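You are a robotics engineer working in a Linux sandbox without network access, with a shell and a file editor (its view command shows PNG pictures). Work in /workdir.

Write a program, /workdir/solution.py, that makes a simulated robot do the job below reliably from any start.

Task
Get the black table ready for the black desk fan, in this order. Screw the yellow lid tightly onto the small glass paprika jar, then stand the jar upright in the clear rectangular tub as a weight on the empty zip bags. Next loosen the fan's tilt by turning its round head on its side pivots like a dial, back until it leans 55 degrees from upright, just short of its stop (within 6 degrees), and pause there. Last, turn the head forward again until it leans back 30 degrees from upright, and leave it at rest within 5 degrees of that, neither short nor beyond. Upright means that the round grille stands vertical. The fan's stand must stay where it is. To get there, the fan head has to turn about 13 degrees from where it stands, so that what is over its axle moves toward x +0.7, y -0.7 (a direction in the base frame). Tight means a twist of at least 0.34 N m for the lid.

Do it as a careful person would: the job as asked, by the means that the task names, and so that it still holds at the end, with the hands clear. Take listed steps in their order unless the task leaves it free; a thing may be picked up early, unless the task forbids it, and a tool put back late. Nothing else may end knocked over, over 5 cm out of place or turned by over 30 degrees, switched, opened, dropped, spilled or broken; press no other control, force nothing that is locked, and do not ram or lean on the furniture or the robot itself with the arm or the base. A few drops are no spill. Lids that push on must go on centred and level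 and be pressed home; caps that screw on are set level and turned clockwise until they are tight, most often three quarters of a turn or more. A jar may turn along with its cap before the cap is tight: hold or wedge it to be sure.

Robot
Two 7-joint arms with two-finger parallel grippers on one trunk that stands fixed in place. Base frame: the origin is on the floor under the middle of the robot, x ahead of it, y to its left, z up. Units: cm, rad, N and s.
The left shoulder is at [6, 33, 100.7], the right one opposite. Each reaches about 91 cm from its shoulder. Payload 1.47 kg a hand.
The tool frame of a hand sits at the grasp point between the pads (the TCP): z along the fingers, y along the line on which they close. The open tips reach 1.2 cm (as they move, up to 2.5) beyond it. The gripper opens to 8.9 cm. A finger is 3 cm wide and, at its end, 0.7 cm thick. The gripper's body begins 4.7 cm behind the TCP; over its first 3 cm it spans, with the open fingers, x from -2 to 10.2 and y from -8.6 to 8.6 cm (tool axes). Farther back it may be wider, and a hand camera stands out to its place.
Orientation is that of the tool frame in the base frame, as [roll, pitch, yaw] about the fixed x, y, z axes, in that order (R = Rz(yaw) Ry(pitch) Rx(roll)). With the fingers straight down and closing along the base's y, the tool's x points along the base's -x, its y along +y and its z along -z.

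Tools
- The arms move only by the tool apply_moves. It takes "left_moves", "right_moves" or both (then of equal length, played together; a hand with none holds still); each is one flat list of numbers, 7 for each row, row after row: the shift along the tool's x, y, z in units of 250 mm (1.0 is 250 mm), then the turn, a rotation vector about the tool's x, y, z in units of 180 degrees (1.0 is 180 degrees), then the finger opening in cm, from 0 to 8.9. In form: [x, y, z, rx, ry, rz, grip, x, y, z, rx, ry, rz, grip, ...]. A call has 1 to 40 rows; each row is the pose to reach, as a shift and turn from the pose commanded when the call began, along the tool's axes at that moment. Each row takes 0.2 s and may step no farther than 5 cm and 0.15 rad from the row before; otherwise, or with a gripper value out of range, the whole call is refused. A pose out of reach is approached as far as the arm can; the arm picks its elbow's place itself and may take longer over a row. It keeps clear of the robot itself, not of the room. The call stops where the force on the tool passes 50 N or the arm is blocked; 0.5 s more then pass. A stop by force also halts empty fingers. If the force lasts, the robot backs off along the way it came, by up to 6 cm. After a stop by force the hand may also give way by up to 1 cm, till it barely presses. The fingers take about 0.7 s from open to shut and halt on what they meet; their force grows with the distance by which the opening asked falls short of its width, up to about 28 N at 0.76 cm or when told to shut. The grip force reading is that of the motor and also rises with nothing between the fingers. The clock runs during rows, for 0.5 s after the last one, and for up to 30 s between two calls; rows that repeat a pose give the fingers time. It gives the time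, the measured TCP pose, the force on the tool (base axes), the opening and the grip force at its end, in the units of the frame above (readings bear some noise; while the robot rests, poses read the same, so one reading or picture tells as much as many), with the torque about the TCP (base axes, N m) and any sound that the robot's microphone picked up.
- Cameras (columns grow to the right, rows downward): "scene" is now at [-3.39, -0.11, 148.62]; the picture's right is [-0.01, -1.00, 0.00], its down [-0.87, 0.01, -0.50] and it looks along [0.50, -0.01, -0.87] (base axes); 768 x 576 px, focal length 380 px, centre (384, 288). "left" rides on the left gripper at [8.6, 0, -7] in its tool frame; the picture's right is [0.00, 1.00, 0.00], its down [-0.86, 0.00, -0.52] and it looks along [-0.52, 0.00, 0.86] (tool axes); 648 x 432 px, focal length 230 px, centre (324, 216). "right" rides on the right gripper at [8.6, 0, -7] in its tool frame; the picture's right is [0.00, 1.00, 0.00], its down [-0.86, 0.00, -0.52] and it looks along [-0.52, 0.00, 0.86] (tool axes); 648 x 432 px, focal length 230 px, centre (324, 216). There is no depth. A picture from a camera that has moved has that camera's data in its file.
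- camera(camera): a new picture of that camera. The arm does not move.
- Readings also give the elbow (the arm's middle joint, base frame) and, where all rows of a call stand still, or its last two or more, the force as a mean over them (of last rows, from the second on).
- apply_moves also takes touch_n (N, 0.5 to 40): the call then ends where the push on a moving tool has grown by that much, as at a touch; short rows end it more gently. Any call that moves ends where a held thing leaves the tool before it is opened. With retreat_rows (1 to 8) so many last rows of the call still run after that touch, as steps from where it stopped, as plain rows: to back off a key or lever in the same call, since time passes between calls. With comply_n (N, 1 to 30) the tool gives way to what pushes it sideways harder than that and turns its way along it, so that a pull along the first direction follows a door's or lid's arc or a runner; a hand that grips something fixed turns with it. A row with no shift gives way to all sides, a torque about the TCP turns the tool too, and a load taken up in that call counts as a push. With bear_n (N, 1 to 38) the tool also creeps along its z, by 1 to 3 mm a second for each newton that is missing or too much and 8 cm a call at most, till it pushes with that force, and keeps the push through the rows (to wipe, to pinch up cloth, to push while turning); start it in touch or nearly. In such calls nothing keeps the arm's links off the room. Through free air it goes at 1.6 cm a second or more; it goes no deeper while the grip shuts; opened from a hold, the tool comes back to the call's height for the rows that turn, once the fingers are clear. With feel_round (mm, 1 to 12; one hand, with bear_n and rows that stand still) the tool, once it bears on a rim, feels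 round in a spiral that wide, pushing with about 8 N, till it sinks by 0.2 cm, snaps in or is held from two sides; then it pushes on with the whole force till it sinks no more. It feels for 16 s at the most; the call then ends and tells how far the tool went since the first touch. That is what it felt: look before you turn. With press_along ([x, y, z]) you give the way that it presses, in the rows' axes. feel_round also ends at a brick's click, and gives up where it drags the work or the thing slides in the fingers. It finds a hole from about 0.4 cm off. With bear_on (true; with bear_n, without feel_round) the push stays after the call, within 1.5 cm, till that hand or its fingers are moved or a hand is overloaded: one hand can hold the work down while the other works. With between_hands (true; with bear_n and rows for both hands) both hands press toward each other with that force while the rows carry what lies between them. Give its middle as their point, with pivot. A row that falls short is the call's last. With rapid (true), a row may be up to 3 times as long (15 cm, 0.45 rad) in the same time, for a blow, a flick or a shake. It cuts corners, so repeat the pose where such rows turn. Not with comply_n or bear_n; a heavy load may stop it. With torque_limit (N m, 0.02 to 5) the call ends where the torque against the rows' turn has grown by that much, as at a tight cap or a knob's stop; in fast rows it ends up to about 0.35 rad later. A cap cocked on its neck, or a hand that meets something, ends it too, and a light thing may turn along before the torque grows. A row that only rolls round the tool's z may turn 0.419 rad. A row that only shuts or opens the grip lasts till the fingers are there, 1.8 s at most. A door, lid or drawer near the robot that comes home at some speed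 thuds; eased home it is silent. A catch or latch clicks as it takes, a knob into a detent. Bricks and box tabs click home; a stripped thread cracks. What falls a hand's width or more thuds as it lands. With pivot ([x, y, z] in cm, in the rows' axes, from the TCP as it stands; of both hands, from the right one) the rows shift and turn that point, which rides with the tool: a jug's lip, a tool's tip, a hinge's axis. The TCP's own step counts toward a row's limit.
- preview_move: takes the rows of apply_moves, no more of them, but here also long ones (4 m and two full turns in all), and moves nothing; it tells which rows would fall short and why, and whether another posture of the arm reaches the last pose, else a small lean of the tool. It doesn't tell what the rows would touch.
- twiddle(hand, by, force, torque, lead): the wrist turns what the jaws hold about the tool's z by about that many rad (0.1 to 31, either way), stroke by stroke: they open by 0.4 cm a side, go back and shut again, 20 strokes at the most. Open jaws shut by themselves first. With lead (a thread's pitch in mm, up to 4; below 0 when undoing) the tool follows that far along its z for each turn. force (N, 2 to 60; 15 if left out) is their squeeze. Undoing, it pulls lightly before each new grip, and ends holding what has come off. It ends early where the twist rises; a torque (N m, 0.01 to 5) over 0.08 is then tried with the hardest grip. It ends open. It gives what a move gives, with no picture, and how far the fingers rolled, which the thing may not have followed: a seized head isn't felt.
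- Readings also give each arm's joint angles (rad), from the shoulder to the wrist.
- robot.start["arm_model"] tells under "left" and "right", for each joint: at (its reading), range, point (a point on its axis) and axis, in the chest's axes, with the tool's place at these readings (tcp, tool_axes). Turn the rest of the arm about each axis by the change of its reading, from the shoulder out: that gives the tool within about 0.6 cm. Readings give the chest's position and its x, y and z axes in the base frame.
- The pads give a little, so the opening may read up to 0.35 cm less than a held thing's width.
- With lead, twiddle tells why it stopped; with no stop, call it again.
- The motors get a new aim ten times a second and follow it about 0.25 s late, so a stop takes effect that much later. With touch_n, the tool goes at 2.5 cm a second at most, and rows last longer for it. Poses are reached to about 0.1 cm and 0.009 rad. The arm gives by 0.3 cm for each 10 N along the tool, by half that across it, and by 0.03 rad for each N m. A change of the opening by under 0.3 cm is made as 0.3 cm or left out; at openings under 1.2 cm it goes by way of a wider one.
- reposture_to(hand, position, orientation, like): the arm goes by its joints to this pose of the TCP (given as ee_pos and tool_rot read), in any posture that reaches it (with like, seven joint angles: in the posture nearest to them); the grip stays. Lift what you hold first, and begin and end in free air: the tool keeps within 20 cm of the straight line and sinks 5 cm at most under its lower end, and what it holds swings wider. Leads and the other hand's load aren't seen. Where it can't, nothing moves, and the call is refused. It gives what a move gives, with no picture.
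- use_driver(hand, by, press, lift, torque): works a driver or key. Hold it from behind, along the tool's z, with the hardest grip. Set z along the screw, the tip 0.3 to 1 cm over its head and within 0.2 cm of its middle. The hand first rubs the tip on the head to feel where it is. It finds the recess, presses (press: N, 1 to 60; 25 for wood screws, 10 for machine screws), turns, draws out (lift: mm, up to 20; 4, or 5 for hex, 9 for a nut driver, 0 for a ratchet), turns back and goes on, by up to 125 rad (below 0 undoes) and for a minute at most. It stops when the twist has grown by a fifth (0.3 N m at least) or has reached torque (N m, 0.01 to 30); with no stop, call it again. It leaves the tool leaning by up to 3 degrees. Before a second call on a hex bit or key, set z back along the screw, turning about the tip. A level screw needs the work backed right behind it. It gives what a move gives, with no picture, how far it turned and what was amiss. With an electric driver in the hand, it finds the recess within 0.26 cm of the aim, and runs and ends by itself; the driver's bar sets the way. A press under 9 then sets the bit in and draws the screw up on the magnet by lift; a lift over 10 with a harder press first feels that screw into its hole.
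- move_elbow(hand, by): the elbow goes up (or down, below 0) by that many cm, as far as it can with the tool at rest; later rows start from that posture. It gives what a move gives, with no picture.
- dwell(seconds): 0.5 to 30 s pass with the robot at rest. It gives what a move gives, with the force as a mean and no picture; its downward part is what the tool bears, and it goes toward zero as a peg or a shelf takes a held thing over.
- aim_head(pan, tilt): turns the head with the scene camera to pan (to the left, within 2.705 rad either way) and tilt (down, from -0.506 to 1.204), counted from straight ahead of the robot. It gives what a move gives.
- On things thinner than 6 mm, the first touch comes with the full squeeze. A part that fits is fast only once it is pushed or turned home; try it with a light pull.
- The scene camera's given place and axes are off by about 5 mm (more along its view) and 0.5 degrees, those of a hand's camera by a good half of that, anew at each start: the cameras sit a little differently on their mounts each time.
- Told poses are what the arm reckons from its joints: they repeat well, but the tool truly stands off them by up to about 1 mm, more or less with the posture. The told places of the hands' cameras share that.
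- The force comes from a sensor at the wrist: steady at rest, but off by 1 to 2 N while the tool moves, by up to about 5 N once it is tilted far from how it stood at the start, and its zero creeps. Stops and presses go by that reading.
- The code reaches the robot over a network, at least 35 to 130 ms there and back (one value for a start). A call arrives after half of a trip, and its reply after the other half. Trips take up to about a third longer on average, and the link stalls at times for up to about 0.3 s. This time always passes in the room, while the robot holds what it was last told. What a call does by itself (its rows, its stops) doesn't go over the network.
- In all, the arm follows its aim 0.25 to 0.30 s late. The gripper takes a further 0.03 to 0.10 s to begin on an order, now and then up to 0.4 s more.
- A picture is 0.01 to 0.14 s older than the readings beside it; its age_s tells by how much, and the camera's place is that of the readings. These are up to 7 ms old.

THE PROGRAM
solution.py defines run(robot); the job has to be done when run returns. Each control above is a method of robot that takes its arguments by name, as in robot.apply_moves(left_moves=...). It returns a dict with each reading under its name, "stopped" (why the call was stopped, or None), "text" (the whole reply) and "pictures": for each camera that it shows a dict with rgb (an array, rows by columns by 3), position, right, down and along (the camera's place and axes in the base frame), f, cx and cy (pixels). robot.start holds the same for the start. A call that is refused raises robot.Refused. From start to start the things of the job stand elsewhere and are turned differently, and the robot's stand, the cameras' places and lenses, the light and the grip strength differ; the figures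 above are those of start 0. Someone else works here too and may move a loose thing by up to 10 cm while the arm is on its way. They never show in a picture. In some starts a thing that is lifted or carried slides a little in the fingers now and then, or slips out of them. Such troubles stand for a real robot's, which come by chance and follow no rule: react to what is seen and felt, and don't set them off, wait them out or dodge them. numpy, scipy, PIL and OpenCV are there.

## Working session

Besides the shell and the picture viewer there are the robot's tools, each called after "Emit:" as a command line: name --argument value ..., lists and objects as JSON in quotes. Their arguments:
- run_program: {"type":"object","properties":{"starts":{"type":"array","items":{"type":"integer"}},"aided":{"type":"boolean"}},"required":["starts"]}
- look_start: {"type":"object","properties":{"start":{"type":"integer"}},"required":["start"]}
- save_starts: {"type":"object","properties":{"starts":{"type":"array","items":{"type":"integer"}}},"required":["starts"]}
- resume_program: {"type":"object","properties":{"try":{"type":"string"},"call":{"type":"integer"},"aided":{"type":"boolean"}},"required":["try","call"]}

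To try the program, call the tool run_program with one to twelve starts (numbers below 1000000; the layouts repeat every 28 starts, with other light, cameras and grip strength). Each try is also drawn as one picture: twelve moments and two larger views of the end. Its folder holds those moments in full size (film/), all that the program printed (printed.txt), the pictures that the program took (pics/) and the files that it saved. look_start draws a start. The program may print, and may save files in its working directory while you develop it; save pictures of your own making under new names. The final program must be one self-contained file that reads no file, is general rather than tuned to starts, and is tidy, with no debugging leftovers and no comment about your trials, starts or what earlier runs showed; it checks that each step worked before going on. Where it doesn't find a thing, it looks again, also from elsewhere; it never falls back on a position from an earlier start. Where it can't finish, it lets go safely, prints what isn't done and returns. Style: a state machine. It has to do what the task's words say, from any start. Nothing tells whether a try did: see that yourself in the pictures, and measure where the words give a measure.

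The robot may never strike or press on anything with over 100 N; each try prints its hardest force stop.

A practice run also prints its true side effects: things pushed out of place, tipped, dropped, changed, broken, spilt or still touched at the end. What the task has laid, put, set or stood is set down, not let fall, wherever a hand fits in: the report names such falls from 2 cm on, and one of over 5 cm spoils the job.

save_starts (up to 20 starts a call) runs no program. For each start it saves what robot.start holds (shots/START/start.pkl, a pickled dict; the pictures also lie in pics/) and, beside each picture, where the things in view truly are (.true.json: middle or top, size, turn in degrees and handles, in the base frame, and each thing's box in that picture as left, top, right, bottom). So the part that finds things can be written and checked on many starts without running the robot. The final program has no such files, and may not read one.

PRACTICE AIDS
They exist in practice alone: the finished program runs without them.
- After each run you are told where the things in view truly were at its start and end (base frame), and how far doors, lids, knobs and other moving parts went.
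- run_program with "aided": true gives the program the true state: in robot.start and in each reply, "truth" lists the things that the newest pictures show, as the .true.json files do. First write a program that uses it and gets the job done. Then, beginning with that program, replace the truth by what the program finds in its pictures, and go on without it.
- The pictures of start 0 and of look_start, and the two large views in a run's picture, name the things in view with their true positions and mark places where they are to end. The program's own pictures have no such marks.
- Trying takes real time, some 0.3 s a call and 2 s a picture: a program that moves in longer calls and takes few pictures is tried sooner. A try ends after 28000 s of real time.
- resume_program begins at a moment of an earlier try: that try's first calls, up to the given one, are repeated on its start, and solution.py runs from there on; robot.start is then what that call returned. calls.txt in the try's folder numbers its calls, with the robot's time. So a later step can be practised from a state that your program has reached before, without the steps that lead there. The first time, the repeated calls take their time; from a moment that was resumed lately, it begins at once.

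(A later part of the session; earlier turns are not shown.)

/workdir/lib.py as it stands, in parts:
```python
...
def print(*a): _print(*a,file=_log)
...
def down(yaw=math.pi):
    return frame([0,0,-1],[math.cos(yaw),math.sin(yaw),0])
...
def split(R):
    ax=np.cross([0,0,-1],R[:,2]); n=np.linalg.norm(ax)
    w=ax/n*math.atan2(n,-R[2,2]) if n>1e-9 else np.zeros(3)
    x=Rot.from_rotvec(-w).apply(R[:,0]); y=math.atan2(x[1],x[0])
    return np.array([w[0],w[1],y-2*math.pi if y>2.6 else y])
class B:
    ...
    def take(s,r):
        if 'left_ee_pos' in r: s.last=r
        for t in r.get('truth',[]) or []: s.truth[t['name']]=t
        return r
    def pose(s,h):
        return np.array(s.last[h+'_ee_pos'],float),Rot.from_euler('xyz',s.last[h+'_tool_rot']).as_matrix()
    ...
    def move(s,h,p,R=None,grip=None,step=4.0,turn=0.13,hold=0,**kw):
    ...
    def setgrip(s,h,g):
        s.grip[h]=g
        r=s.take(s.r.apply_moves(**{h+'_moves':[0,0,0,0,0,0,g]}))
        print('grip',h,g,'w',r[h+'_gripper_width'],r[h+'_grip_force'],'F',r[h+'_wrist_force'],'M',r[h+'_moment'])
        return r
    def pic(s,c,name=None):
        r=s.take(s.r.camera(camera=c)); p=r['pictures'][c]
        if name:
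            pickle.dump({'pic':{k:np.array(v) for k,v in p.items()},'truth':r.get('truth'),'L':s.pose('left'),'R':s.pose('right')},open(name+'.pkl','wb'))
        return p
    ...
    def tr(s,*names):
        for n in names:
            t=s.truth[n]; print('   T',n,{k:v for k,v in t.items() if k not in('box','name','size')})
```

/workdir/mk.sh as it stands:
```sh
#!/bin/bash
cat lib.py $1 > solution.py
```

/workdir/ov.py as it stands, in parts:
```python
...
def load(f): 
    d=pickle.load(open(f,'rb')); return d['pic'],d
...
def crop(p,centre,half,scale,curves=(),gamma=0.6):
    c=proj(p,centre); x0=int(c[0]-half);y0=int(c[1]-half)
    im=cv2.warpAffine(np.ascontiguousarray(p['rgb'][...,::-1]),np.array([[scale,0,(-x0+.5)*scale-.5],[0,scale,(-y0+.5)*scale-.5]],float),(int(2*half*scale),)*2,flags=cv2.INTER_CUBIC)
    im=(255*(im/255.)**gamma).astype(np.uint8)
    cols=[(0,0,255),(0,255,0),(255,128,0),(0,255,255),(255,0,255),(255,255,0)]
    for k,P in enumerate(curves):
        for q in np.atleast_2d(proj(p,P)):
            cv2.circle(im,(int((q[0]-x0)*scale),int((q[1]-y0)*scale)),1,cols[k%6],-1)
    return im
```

Emit:
run_program --starts '[0]' --aided true

```text
start 0: the program ran to its end; ended at 35 s after 28 calls; force stops 0; side effects: seasoning is still touched; seasoning/cap is still touched; picture: runs/008_start0/film.png
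truly, at the start (base frame, cm): paprika jar middle [44.4, -13.2, 77.0], turned -164.0 degrees; clear tub middle [41.1, 11.7, 75.2], turned 106.0 degrees; fan head middle [62.9, -24.3, 82.2], turned to 42.0 degrees (shut 0.0, open 60.0); fan rotor middle [62.7, -24.1, 82.5], turned to -0.0 degrees (shut 0.0, open 360.0); zip bag middle [37.8, 9.3, 72.5]; zip bag middle [41.4, 10.5, 72.7]; zip bag middle [37.1, 8.8, 72.4]; zip bag middle [41.5, 11.9, 72.6]; lid middle [40.0, -23.0, 72.9], turned -90.0 degrees; zip bag middle [43.9, 13.1, 72.5]; clear cup middle [62.7, 3.6, 79.5], turned -90.0 degrees; zip bag middle [46.1, 12.0, 72.6]; zip bag middle [45.4, -3.7, 72.1]; zip bag middle [46.1, 12.4, 72.4]; box front flap middle [66.2, 25.1, 92.7], turned to -0.0 degrees (shut 0.0, open 170.0); glove pack middle [68.3, 25.3, 92.2], its own corners [[59.0, 29.7, 86.6], [61.9, 17.1, 86.6], [81.7, 21.7, 93.1], [78.7, 34.4, 93.1]], 84% lying open
truly, at the end (base frame, cm): paprika jar middle [44.5, -13.1, 77.0], turned -164.0 degrees; clear tub middle [41.1, 11.7, 75.2], turned 106.0 degrees; fan head middle [62.9, -24.3, 82.2], turned to 42.0 degrees (shut 0.0, open 60.0); lid middle [44.4, -13.3, 82.9], turned -35.0 degrees; zip bag middle [45.4, -3.7, 72.1]; fan rotor middle [62.7, -24.1, 82.5], turned to -0.0 degrees (shut 0.0, open 360.0); zip bag middle [37.1, 8.8, 72.4]; zip bag middle [37.8, 9.3, 72.5]; zip bag middle [41.4, 10.5, 72.7]; zip bag middle [46.1, 12.0, 72.6]; clear cup middle [62.7, 3.6, 79.5], turned -90.0 degrees; zip bag middle [41.5, 11.9, 72.6]; zip bag middle [46.1, 12.4, 72.4]; zip bag middle [43.9, 13.1, 72.5]; desk fan middle [65.7, -27.1, 77.7], turned -136.0 degrees; macaroni puff middle [40.3, 28.7, 73.1], turned -45.0 degrees
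truly, parts that move: fan head turns from 0 (shut) to 60 (open) degrees: 42 at the start, 42 to 42 on the way, 42 at the end; fan rotor turns from 0 (shut) to 360 (open) degrees: -0 at the start, -0 to -0 on the way, -0 at the end; box front flap turns from 0 (shut) to 170 (open) degrees: -0 at the start, -0 to -0 on the way, -0 at the end
```

```bash
cd /workdir; cat > pm.py <<'E'
import sys,pickle,cv2,numpy as np
d=sys.argv[1];cols=int(sys.argv[2]);sc=float(sys.argv[3]);ims=[]
for n in sys.argv[4:]:
    i=pickle.load(open(f'{d}/{n}.pkl','rb'))['pic']['rgb'][...,::-1]
    i=cv2.resize((255*(i/255.)**0.75).astype(np.uint8),(int(648*sc),int(432*sc)),interpolation=cv2.INTER_AREA); cv2.putText(i,n,(5,20),0,0.7,(0,255,255),2); ims.append(i)
while len(ims)%cols: ims.append(ims[0]*0)
cv2.imwrite('v/a.png',np.vstack([np.hstack(ims[k:k+cols]) for k in range(0,len(ims),cols)]))
E
python3 pm.py runs/008_start0 3 0.85 r1 r2 r3 l0 l1 l3 r4 r5 l5; head -24 runs/008_start0/log.txt | cut -c1-250
```

```text
move left [ 35  22 108] err 0.06 stop None F [0.0, -0.1, -0.3] M [0.03, -0.01, 0.0] w 8.88 q [0.161, -0.581, 0.143, 2.236, 0.082, 1.48, -0.723] el [-5.69, 34.11, 127.99]
move right [ 40. -23.  94.] err 0.05 stop None F [0.1, -0.2, -0.3] M [0.03, 0.02, 0.0] w 6.0 q [-0.712, -0.592, 0.892, 2.454, 0.497, 1.141, 1.859] el [-1.6, -21.01, 126.91]
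move right [ 40. -23.  80.] err 0.13 stop None F [0.0, -0.1, 0.0] M [0.01, -0.01, 0.0] w 6.0 q [-1.044, -0.208, 1.379, 2.639, 0.38, 0.579, 1.995] el [7.92, -25.99, 129.58]
move right [ 40.   -23.    74.65] err 0.07 stop None F [-0.1, 0.0, 0.4] M [0.01, -0.01, 0.0] w 6.0 q [-1.749, -0.288, 2.145, 2.639, 0.628, 0.412, 1.829] el [12.3, -22.9, 128.01]
grip right 0 w 3.84 27.4 F [-0.2, 0.0, 0.2] M [0.0, -0.03, 0.01]
move right [ 40. -23.  87.] err 0.05 stop None F [-0.1, -0.2, -0.4] M [0.03, -0.01, 0.0] w 3.84 q [-0.728, -0.44, 1.011, 2.574, 0.49, 0.874, 1.895] el [1.5, -23.1, 128.39]
move right [ 49.4 -36.  100. ] err 0.07 stop None F [-0.2, 0.0, -0.3] M [0.0, -0.04, 0.0] w 3.84 q [-0.646, -0.159, 0.545, 2.093, 0.084, 1.185, 0.187] el [7.48, -30.71, 130.3]
repost left None [34.51, -9.86, 93.3] [0.323, 0.119, 0.995, 2.48, -1.962, 1.112, 2.531] [10.6, 26.8, 129.49]
move left [ 36.35 -10.47  77.78] err 0.10 stop None F [2.0, -2.4, 3.6] M [0.26, 0.58, 0.23] w 7.48 q [0.545, 0.737, 0.724, 2.368, -2.321, 1.525, 2.695] el [23.49, 18.3, 119.8]
move left [ 43.67 -12.95  75.71] err 0.12 stop None F [1.8, -1.8, 3.3] M [0.22, 0.53, 0.17] w 7.48 q [0.513, 0.846, 0.616, 2.164, -2.461, 1.398, 2.635] el [26.09, 18.21, 116.89]
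grip left 0 w 4.24 27.4 F [1.6, -1.8, 3.4] M [0.23, 0.52, 0.17]
   T paprika jar {'centre': [44.4, -13.1, 77.0], 'yaw': -164.0, 'tilt': 0, 'foot_top_z': [72.0, 82.0]}
move right [ 44.4 -13.2  94. ] err 0.16 stop None F [0.0, -0.1, -0.4] M [0.04, 0.01, 0.0] w 3.84 q [-0.557, -0.178, 0.993, 2.222, 0.185, 1.023, 1.356] el [6.3, -28.0, 130.0]
move right [ 44.4 -13.2  85.5] err 0.09 stop None F [-0.3, -0.1, -0.2] M [0.02, -0.03, 0.0] w 3.84 q [-0.564, 0.079, 1.042, 2.344, -0.101, 0.759, 1.581] el [12.6, -31.79, 129.7]
   T paprika jar {'centre': [44.5, -13.1, 77.0], 'yaw': -164.0, 'tilt': 0, 'foot_top_z': [72.0, 82.0]}
   T lid {'centre': [44.4, -13.3, 83.8], 'yaw': -35.0, 'tilt': 0, 'foot_top_z': [82.9, 84.7]}
move right [ 44.4 -13.2  82. ] err 2.60 stop stopped in row 7 (right hand): the force on the tool changed by as much as was asked; the commanded pose now lies on the row's line, as far along as the tool got F [-0.3, -0.3, 0.4] M [0.06, -0.02, 0.0] w 
   T paprika jar {'centre': [44.5, -13.1, 77.0], 'yaw': -164.0, 'tilt': 0, 'foot_top_z': [72.0, 82.0]}
   T lid {'centre': [44.4, -13.3, 82.9], 'yaw': -35.0, 'tilt': 0, 'foot_top_z': [82.0, 83.8]}
t: 34.8
left_ee_pos: [43.71, -12.86, 75.65]
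left_tool_rot: [-3.135, -1.307, -0.337]
left_wrist_force: [1.8, -1.1, 3.5]
left_moment: [0.21, 0.55, 0.16]
```

View /workdir/v/a.png

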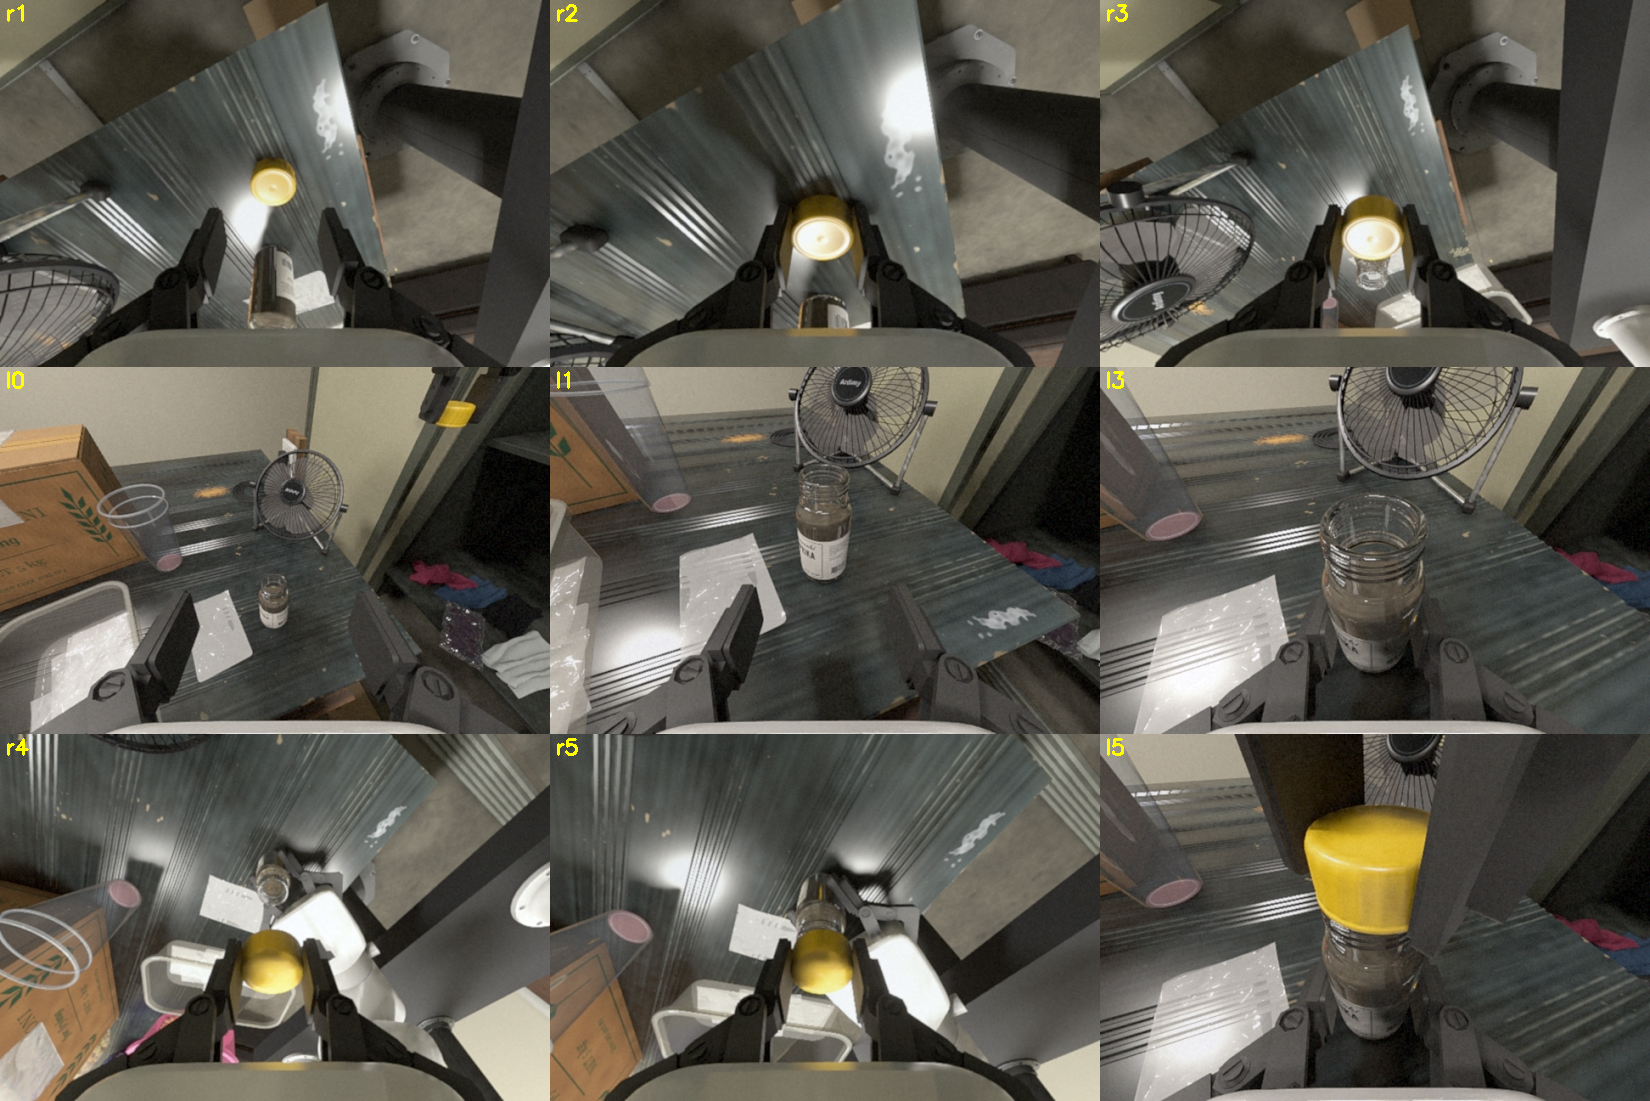

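```bash
cd /workdir; cat > e5.py <<'E'
def run(robot):
    b=B(robot); z=np.array([0,0,1.]); b.grip={'left':0,'right':0}
    def show(r,n):
        print(n,'|',r['stopped'],'|',r['t'],r['right_ee_pos'],r['right_tool_rot'],'F',r['right_wrist_force'],'M',r['right_moment'],r['right_gripper_width'],'LM',r['left_moment'])
        ex=[l for l in r['text'].split('\n') if not l.startswith(('t:','left_','right_','chest','head'))]
        print('   ',ex); b.tr('paprika jar','lid')
    r=b.take(robot.apply_moves(right_moves=[0,0,0,0,0,0,0]*3,bear_n=10,feel_round=4)); show(r,'feel'); print(list(r.keys()))
    b.pic('left','l6')
    for k in range(5):
        for j in range(2):
            r=b.take(robot.apply_moves(right_moves=sum([[0,0,0,0,0,0.12*(i+1)/math.pi,0] for i in range(6)],[]),bear_n=8,torque_limit=0.6)); show(r,'turn')
            if r['stopped']: break
        b.pic('left','t%d'%k)
        if r['stopped']: break
        b.setgrip('right',4.8)
        r=b.take(robot.apply_moves(right_moves=sum([[0,0,0,0,0,-0.36*(i+1)/math.pi,4.8] for i in range(4)],[]))); show(r,'back')
        b.setgrip('right',0)
    r=b.take(robot.dwell(seconds=0.5)); show(r,'end')
E
./mk.sh e5.py
```

```text
(no output)
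```

Emit:
resume_program --try "runs/008_start0" --call 28 --aided true

```text
start 0: the program ran to its end; ended at 46 s after 5 calls; force stops 0; side effects: seasoning is still touched; seasoning/cap is still touched; picture: runs/009_start0/film.png
truly, at the start (base frame, cm): paprika jar middle [44.4, -13.2, 77.0], turned -164.0 degrees; clear tub middle [41.1, 11.7, 75.2], turned 106.0 degrees; fan head middle [62.9, -24.3, 82.2], turned to 42.0 degrees (shut 0.0, open 60.0); fan rotor middle [62.7, -24.1, 82.5], turned to -0.0 degrees (shut 0.0, open 360.0); zip bag middle [37.8, 9.3, 72.5]; zip bag middle [41.4, 10.5, 72.7]; zip bag middle [37.1, 8.8, 72.4]; zip bag middle [41.5, 11.9, 72.6]; lid middle [40.0, -23.0, 72.9], turned -90.0 degrees; zip bag middle [43.9, 13.1, 72.5]; clear cup middle [62.7, 3.6, 79.5], turned -90.0 degrees; zip bag middle [46.1, 12.0, 72.6]; zip bag middle [45.4, -3.7, 72.1]; zip bag middle [46.1, 12.4, 72.4]; box front flap middle [66.2, 25.1, 92.7], turned to -0.0 degrees (shut 0.0, open 170.0); glove pack middle [68.3, 25.3, 92.2], its own corners [[59.0, 29.7, 86.6], [61.9, 17.1, 86.6], [81.7, 21.7, 93.1], [78.7, 34.4, 93.1]], 84% lying open
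truly, at the end (base frame, cm): paprika jar middle [44.5, -12.9, 77.0], turned -163.0 degrees; clear tub middle [41.1, 11.7, 75.2], turned 106.0 degrees; fan head middle [62.9, -24.3, 82.2], turned to 42.0 degrees (shut 0.0, open 60.0); lid middle [44.6, -12.9, 81.7], turned -68.0 degrees; zip bag middle [45.4, -3.7, 72.1]; fan rotor middle [62.7, -24.1, 82.5], turned to -0.0 degrees (shut 0.0, open 360.0); zip bag middle [37.1, 8.8, 72.4]; zip bag middle [37.8, 9.3, 72.5]; zip bag middle [41.4, 10.5, 72.7]; clear cup middle [62.7, 3.6, 79.5], turned -90.0 degrees; zip bag middle [46.1, 12.0, 72.6]; zip bag middle [41.5, 11.9, 72.6]; zip bag middle [46.1, 12.4, 72.4]; zip bag middle [43.9, 13.1, 72.5]; desk fan middle [65.7, -27.1, 77.7], turned -136.0 degrees; macaroni puff middle [40.3, 28.7, 73.1], turned -45.0 degrees
truly, parts that move: fan head turns from 0 (shut) to 60 (open) degrees: 42 at the start, 42 to 42 on the way, 42 at the end; fan rotor turns from 0 (shut) to 360 (open) degrees: -0 at the start, -0 to -0 on the way, -0 at the end; box front flap turns from 0 (shut) to 170 (open) degrees: -0 at the start, -0 to -0 on the way, -0 at the end
```

```bash
cd /workdir; d=$(ls -d runs/* | tail -1); echo $d; cut -c1-330 $d/log.txt | sed "s/'centre': //; s/'foot_top_z'//; s/paprika //"
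```

```text
runs/009_start0
feel | stopped in row 3 (right hand): it sank and bears again, or is held from two sides; the commanded pose is now the measured one | 42.3 [44.53, -12.95, 83.48] [3.135, -0.001, -1.03] F [-1.4, -1.0, 1.4] M [0.05, -0.1, -0.02] 3.84 LM [0.15, 0.64, 0.21]
    ["right joints allow a turn about the tool's z of: [1.396, -5.411]", 'the right tool went since the first touch: [0.03, 0.24, -1.15]', 'stopped in row 3 (right hand): it sank and bears again, or is held from two sides; the commanded pose is now the measured one']
   T jar {[44.5, -13.0, 77.0], 'yaw': -163.0, 'tilt': 1, : [72.0, 82.0]}
   T lid {[44.5, -13.0, 81.8], 'yaw': -34.0, 'tilt': 1, : [80.8, 82.7]}
['stopped', 'text', 't', 'left_ee_pos', 'left_tool_rot', 'left_wrist_force', 'left_mean force', 'left_moment', 'left_gripper_width', 'left_grip_force', 'left_joint angles', 'left_elbow', 'right_ee_pos', 'right_tool_rot', 'right_wrist_force', 'right_mean force', 'right_moment', 'right_gripper_width', 'right_grip_force', 'right_jo
turn | stopped in row 6 (right hand): the torque grew by the amount asked; the commanded pose is now the measured one | 44.4 [44.65, -12.9, 83.43] [3.129, 0.007, -1.623] F [-0.7, -0.9, 0.4] M [0.11, 0.02, 0.12] 3.84 LM [0.08, 0.53, 0.08]
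    ["right joints allow a turn about the tool's z of: [0.873, -5.934]", 'stopped in row 6 (right hand): the torque grew by the amount asked; the commanded pose is now the measured one']
   T jar {[44.5, -12.9, 77.0], 'yaw': -163.0, 'tilt': 1, : [72.0, 82.1]}
   T lid {[44.6, -12.9, 81.7], 'yaw': -68.0, 'tilt': 1, : [80.8, 82.7]}
end | None | 45.6 [44.64, -12.9, 83.43] [3.129, 0.009, -1.623] F [-0.5, -0.3, 0.0] M [0.1, 0.04, 0.09] 3.84 LM [0.11, 0.53, 0.09]
    []
   T jar {[44.5, -12.9, 77.0], 'yaw': -163.0, 'tilt': 1, : [72.0, 82.1]}
   T lid {[44.6, -12.9, 81.7], 'yaw': -68.0, 'tilt': 1, : [80.8, 82.7]}
```

```bash
cd /workdir; python3 - <<'E'
s=open('e5.py').read()
s=s.replace("""    for k in range(5):
""","""    for k in range(6):
        b.setgrip('right',4.8)
        b.move('right',b.pose('right')[0],down(-0.33+0.6)); b.tr('lid')
        b.setgrip('right',0)
""").replace("0.12*(i+1)","0.1*(i+1)")
a=s.index("        b.setgrip('right',4.8)\n        r=");e=s.index("    r=b.take(robot.dwell")
s=s[:a]+s[e:]
s=s.replace("print('   ',ex); b.tr('paprika jar','lid')","print('      jar',b.truth['paprika jar']['yaw'],b.truth['paprika jar']['centre'],'lid',b.truth['lid']['yaw'],b.truth['lid']['centre'],b.truth['lid']['tilt'])").replace("; print(list(r.keys()))","")
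open('e5.py','w').write(s)
E
./mk.sh e5.py
```

```text
(no output)
```

Emit:
resume_program --try "runs/008_start0" --call 28 --aided true

```text
start 0: the program ran to its end; ended at 82 s after 27 calls; force stops 0; side effects: seasoning is still touched; seasoning/cap is still touched; picture: runs/010_start0/film.png
truly, at the start (base frame, cm): paprika jar middle [44.4, -13.2, 77.0], turned -164.0 degrees; clear tub middle [41.1, 11.7, 75.2], turned 106.0 degrees; fan head middle [62.9, -24.3, 82.2], turned to 42.0 degrees (shut 0.0, open 60.0); fan rotor middle [62.7, -24.1, 82.5], turned to -0.0 degrees (shut 0.0, open 360.0); zip bag middle [37.8, 9.3, 72.5]; zip bag middle [41.4, 10.5, 72.7]; zip bag middle [37.1, 8.8, 72.4]; zip bag middle [41.5, 11.9, 72.6]; lid middle [40.0, -23.0, 72.9], turned -90.0 degrees; zip bag middle [43.9, 13.1, 72.5]; clear cup middle [62.7, 3.6, 79.5], turned -90.0 degrees; zip bag middle [46.1, 12.0, 72.6]; zip bag middle [45.4, -3.7, 72.1]; zip bag middle [46.1, 12.4, 72.4]; box front flap middle [66.2, 25.1, 92.7], turned to -0.0 degrees (shut 0.0, open 170.0); glove pack middle [68.3, 25.3, 92.2], its own corners [[59.0, 29.7, 86.6], [61.9, 17.1, 86.6], [81.7, 21.7, 93.1], [78.7, 34.4, 93.1]], 84% lying open
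truly, at the end (base frame, cm): paprika jar middle [44.5, -12.9, 77.0], turned -163.0 degrees; clear tub middle [41.1, 11.7, 75.2], turned 106.0 degrees; fan head middle [62.9, -24.3, 82.2], turned to 42.0 degrees (shut 0.0, open 60.0); lid middle [44.6, -12.9, 81.5], turned 59.0 degrees; zip bag middle [45.4, -3.7, 72.1]; fan rotor middle [62.7, -24.1, 82.5], turned to -0.0 degrees (shut 0.0, open 360.0); zip bag middle [37.1, 8.8, 72.4]; zip bag middle [37.8, 9.3, 72.5]; zip bag middle [41.4, 10.5, 72.7]; clear cup middle [62.7, 3.6, 79.5], turned -90.0 degrees; zip bag middle [46.1, 12.0, 72.6]; zip bag middle [41.5, 11.9, 72.6]; zip bag middle [46.1, 12.4, 72.4]; zip bag middle [43.9, 13.1, 72.5]; desk fan middle [65.7, -27.1, 77.7], turned -136.0 degrees; macaroni puff middle [40.3, 28.7, 73.1], turned -45.0 degrees
truly, parts that move: fan head turns from 0 (shut) to 60 (open) degrees: 42 at the start, 42 to 42 on the way, 42 at the end; fan rotor turns from 0 (shut) to 360 (open) degrees: -0 at the start, -0 to -0 on the way, -0 at the end; box front flap turns from 0 (shut) to 170 (open) degrees: -0 at the start, -0 to -0 on the way, -0 at the end
```

```bash
cd /workdir; d=$(ls -d runs/* | tail -1); echo $d; grep -v '^move\|^grip' $d/log.txt | sed "s/'centre': //; s/'foot_top_z'//; s/paprika //; s/; the commanded pose is now the measured one//" | cut -c1-250
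```

```text
runs/010_start0
feel | stopped in row 3 (right hand): it sank and bears again, or is held from two sides | 42.3 [44.52, -12.94, 83.45] [3.135, -0.002, -1.03] F [-1.4, -1.0, 1.4] M [0.05, -0.1, -0.02] 3.84 LM [0.15, 0.64, 0.21]
      jar -163.0 [44.5, -13.0, 77.0] lid -34.0 [44.5, -13.0, 81.8] 1
   T lid {[44.5, -13.0, 81.8], 'yaw': -35.0, 'tilt': 0, : [80.8, 82.7]}
turn | None | 49.3 [44.58, -12.98, 83.46] [3.136, 0.003, -0.325] F [-3.2, -2.0, 7.8] M [-0.23, 0.03, 0.04] 3.88 LM [0.26, 0.72, 0.1]
      jar -163.0 [44.5, -13.0, 77.0] lid -68.0 [44.6, -13.0, 81.7] 1
turn | None | 51.3 [44.54, -13.0, 83.42] [3.136, -0.002, -0.929] F [-2.3, -2.6, 7.4] M [-0.2, 0.16, 0.05] 3.88 LM [0.21, 0.46, 0.1]
      jar -163.0 [44.5, -13.0, 77.0] lid -103.0 [44.5, -13.0, 81.7] 0
   T lid {[44.5, -13.0, 81.7], 'yaw': -103.0, 'tilt': 0, : [80.8, 82.6]}
turn | None | 59.0 [44.62, -13.03, 83.14] [-3.138, 0.002, -0.334] F [-2.1, -1.6, 7.7] M [-0.26, 0.14, 0.04] 3.92 LM [0.3, 0.56, 0.14]
      jar -163.0 [44.5, -13.0, 77.0] lid -137.0 [44.6, -13.0, 81.6] 1
turn | None | 60.9 [44.6, -13.01, 83.11] [3.14, -0.002, -0.93] F [-3.1, -3.0, 7.9] M [-0.29, 0.08, 0.05] 3.92 LM [0.21, 0.61, 0.09]
      jar -163.0 [44.5, -13.0, 77.0] lid -171.0 [44.6, -13.0, 81.6] 0
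   T lid {[44.5, -13.0, 81.6], 'yaw': -171.0, 'tilt': 0, : [80.7, 82.5]}
turn | None | 68.1 [44.58, -13.01, 82.83] [-3.137, -0.003, -0.333] F [-3.5, -3.1, 7.9] M [-0.29, 0.09, 0.04] 3.88 LM [0.26, 0.65, 0.1]
      jar -163.0 [44.5, -13.0, 77.0] lid 154.0 [44.6, -13.0, 81.6] 1
turn | None | 70.0 [44.56, -13.03, 82.79] [-3.138, -0.001, -0.932] F [-3.2, -3.2, 7.7] M [-0.45, 0.07, 0.05] 3.88 LM [0.35, 0.57, 0.12]
      jar -163.0 [44.5, -13.0, 77.0] lid 120.0 [44.5, -13.0, 81.5] 1
   T lid {[44.5, -13.0, 81.5], 'yaw': 120.0, 'tilt': 0, : [80.6, 82.4]}
turn | None | 78.2 [44.6, -13.0, 82.48] [-3.135, 0.002, -0.333] F [-3.8, -2.3, 8.2] M [-0.18, 0.0, 0.03] 3.84 LM [0.19, 0.64, 0.09]
      jar -163.0 [44.5, -13.0, 77.0] lid 86.0 [44.6, -13.0, 81.5] 1
turn | stopped in row 6 (right hand): the torque grew by the amount asked | 80.3 [44.56, -13.01, 82.45] [-3.14, -0.002, -0.801] F [-0.6, -0.5, 0.3] M [-0.05, 0.0, -0.24] 3.84 LM [0.23, 0.51, 0.37]
      jar -163.0 [44.5, -13.0, 77.0] lid 59.0 [44.5, -13.0, 81.5] 1
end | None | 81.6 [44.57, -12.98, 82.45] [-3.138, -0.002, -0.801] F [-0.3, 0.1, -0.1] M [-0.03, -0.01, -0.27] 3.84 LM [0.24, 0.51, 0.43]
      jar -163.0 [44.5, -12.9, 77.0] lid 59.0 [44.6, -12.9, 81.5] 0
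```

```bash
cd /workdir; tail -3 runs/010_start0/calls.txt; cat > e6.py <<'E'
def run(robot):
    b=B(robot); z=np.array([0,0,1.]); b.grip={'left':0,'right':0}
    def show(r,n):
        ex=[l for l in r['text'].split('\n') if not l.startswith(('t:','left','right','chest','head'))]
        print(n,r['right_tool_rot'][2],'Mz',r['right_moment'][2],r['right_gripper_width'],'LMz',r['left_moment'][2],'jar',b.truth['paprika jar']['yaw'],'lid',b.truth['lid']['yaw'],b.truth['lid']['centre'][2],ex)
    b.pic('left','a')
    b.setgrip('right',4.8); show(b.last,'open')
    b.move('right',b.pose('right')[0]+z*0.6,down(-0.33+0.3))
    b.setgrip('right',0); show(b.last,'shut')
    for k in range(24):
        r=b.take(robot.apply_moves(right_moves=[0,0,0,0,0,0.025/math.pi,0])); show(r,k)
    b.setgrip('right',4.8); show(b.last,'open'); b.pic('left','b')
E
./mk.sh e6.py
```

```text
53 80.3 s apply_moves
54 80.4 s camera
55 81.6 s dwell
```

Emit:
resume_program --try "runs/010_start0" --call 55 --aided true

```text
start 0: the program ran to its end; ended at 108 s after 30 calls; force stops 0; side effects: seasoning is still touched; picture: runs/011_start0/film.png
truly, at the start (base frame, cm): paprika jar middle [44.4, -13.2, 77.0], turned -164.0 degrees; clear tub middle [41.1, 11.7, 75.2], turned 106.0 degrees; fan head middle [62.9, -24.3, 82.2], turned to 42.0 degrees (shut 0.0, open 60.0); fan rotor middle [62.7, -24.1, 82.5], turned to -0.0 degrees (shut 0.0, open 360.0); zip bag middle [37.8, 9.3, 72.5]; zip bag middle [41.4, 10.5, 72.7]; zip bag middle [37.1, 8.8, 72.4]; zip bag middle [41.5, 11.9, 72.6]; lid middle [40.0, -23.0, 72.9], turned -90.0 degrees; zip bag middle [43.9, 13.1, 72.5]; clear cup middle [62.7, 3.6, 79.5], turned -90.0 degrees; zip bag middle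 [46.1, 12.0, 72.6]; zip bag middle [45.4, -3.7, 72.1]; zip bag middle [46.1, 12.4, 72.4]; box front flap middle [66.2, 25.1, 92.7], turned to -0.0 degrees (shut 0.0, open 170.0); glove pack middle [68.3, 25.3, 92.2], its own corners [[59.0, 29.7, 86.6], [61.9, 17.1, 86.6], [81.7, 21.7, 93.1], [78.7, 34.4, 93.1]], 84% lying open
truly, at the end (base frame, cm): paprika jar middle [44.3, -12.9, 77.0], turned 174.0 degrees; clear tub middle [41.1, 11.7, 75.2], turned 106.0 degrees; fan head middle [62.9, -24.3, 82.2], turned to 42.0 degrees (shut 0.0, open 60.0); lid middle [44.4, -12.9, 81.5], turned 32.0 degrees; zip bag middle [45.4, -3.7, 72.1]; fan rotor middle [62.7, -24.1, 82.5], turned to -0.0 degrees (shut 0.0, open 360.0); zip bag middle [37.1, 8.8, 72.4]; zip bag middle [37.8, 9.3, 72.5]; zip bag middle [41.4, 10.5, 72.7]; clear cup middle [62.7, 3.6, 79.5], turned -90.0 degrees; zip bag middle [46.1, 12.0, 72.6]; zip bag middle [41.5, 11.9, 72.6]; zip bag middle [46.1, 12.4, 72.4]; zip bag middle [43.9, 13.1, 72.5]; desk fan middle [65.7, -27.1, 77.7], turned -136.0 degrees; macaroni puff middle [40.3, 28.7, 73.1], turned -45.0 degrees
truly, parts that move: fan head turns from 0 (shut) to 60 (open) degrees: 42 at the start, 42 to 42 on the way, 42 at the end; fan rotor turns from 0 (shut) to 360 (open) degrees: -0 at the start, -0 to -0 on the way, -0 at the end; box front flap turns from 0 (shut) to 170 (open) degrees: -0 at the start, -0 to -0 on the way, -0 at the end; fan switch slides from 0 (shut) to 14 (open) mm: 0 at the start, 0 to 0 on the way, 0 at the end
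```

```bash
cd /workdir; d=$(ls -d runs/* | tail -1); echo $d; grep -v '^move\|^grip' $d/log.txt | cut -c1-200
```

```text
runs/011_start0
open -0.791 Mz 0.0 4.76 LMz 0.14 jar -163.0 lid 58.0 81.5 []
shut -0.032 Mz 0.0 3.88 LMz 0.14 jar -163.0 lid 58.0 81.5 []
0 -0.044 Mz 0.34 3.88 LMz -0.2 jar -164.0 lid 58.0 81.5 []
1 -0.059 Mz 0.63 3.88 LMz -0.46 jar -164.0 lid 57.0 81.5 []
2 -0.089 Mz 0.63 3.88 LMz -0.46 jar -164.0 lid 55.0 81.5 []
3 -0.112 Mz 0.63 3.88 LMz -0.47 jar -164.0 lid 54.0 81.5 []
4 -0.134 Mz 0.71 3.88 LMz -0.56 jar -165.0 lid 53.0 81.5 []
5 -0.155 Mz 0.73 3.88 LMz -0.58 jar -166.0 lid 52.0 81.5 []
6 -0.182 Mz 0.6 3.88 LMz -0.43 jar -167.0 lid 50.0 81.5 []
7 -0.206 Mz 0.69 3.88 LMz -0.54 jar -168.0 lid 49.0 81.5 []
8 -0.229 Mz 0.68 3.88 LMz -0.52 jar -170.0 lid 48.0 81.5 []
9 -0.255 Mz 0.65 3.88 LMz -0.48 jar -171.0 lid 46.0 81.5 []
10 -0.286 Mz 0.51 3.92 LMz -0.38 jar -173.0 lid 45.0 81.5 []
11 -0.307 Mz 0.57 3.92 LMz -0.44 jar -174.0 lid 43.0 81.5 []
12 -0.337 Mz 0.55 3.92 LMz -0.38 jar -176.0 lid 42.0 81.5 []
13 -0.367 Mz 0.5 3.92 LMz -0.34 jar -178.0 lid 40.0 81.5 []
14 -0.387 Mz 0.47 3.92 LMz -0.31 jar -179.0 lid 39.0 81.5 []
15 -0.421 Mz 0.38 3.92 LMz -0.22 jar 179.0 lid 37.0 81.5 []
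16 -0.447 Mz 0.33 3.92 LMz -0.16 jar 178.0 lid 36.0 81.5 []
17 -0.464 Mz 0.32 3.92 LMz -0.16 jar 177.0 lid 35.0 81.5 []
18 -0.487 Mz 0.4 3.92 LMz -0.22 jar 175.0 lid 33.0 81.5 []
19 -0.511 Mz 0.55 3.92 LMz -0.37 jar 174.0 lid 32.0 81.5 []
20 -0.532 Mz 0.66 3.92 LMz -0.48 jar 173.0 lid 31.0 81.5 []
21 -0.56 Mz 0.55 3.92 LMz -0.38 jar 173.0 lid 31.0 81.5 []
22 -0.581 Mz 0.73 3.92 LMz -0.56 jar 173.0 lid 30.0 81.5 []
23 -0.606 Mz 0.73 3.92 LMz -0.54 jar 172.0 lid 30.0 81.5 []
open -0.632 Mz 0.0 4.8 LMz 0.13 jar 174.0 lid 32.0 81.5 []
```

```bash
cd /workdir; df -h . | tail -1; cat > t1.py <<'E'
from ov import *
piv=np.array([62.66,-24.03,82.6]);a=np.array([.713,.701,0]);b=np.array([.701,-.713,0]);z=np.array([0,0,1.])
o=piv*[1,1,0]+z*72
def box(a0,a1,b0,b1,z0,z1):
    P=[];t=np.linspace(0,1,12)
    for zz in(z0,z1):
        for s in t: P+=[o+a*(a0+(a1-a0)*s)+b*bb+z*zz for bb in(b0,b1)]+[o+a*aa+b*(b0+(b1-b0)*s)+z*zz for aa in(a0,a1)]
    return np.array(P)
ims=[]
for f,h in [('004_start0/g2',70),('006_start0/p1',35),('003_start0/f3',35),('003_start0/f4',35)]:
    p,d=load(f'runs/{f}.pkl')
    ims.append(cv2.resize(crop(p,o+a*3.5+b*9.8+z*1.5,h,420/h/1.0,[box(1.0,6.0,7.7,11.9,0,2.4),[o+a*4.16+b*9.8+z*2.75]]),(600,600)))
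cv2.imwrite('v/a.png',np.vstack([np.hstack(ims[:2]),np.hstack(ims[2:])]))
E
sed -i 's/cv2.circle(im,(int((q\[0\]-x0)\*scale),int((q\[1\]-y0)\*scale)),1,/cv2.circle(im,(int((q[0]-x0)*scale),int((q[1]-y0)*scale)),2,/' ov.py; python3 t1.py
```

```text
/dev/vda        252G  1.7G   80G   3% /
```

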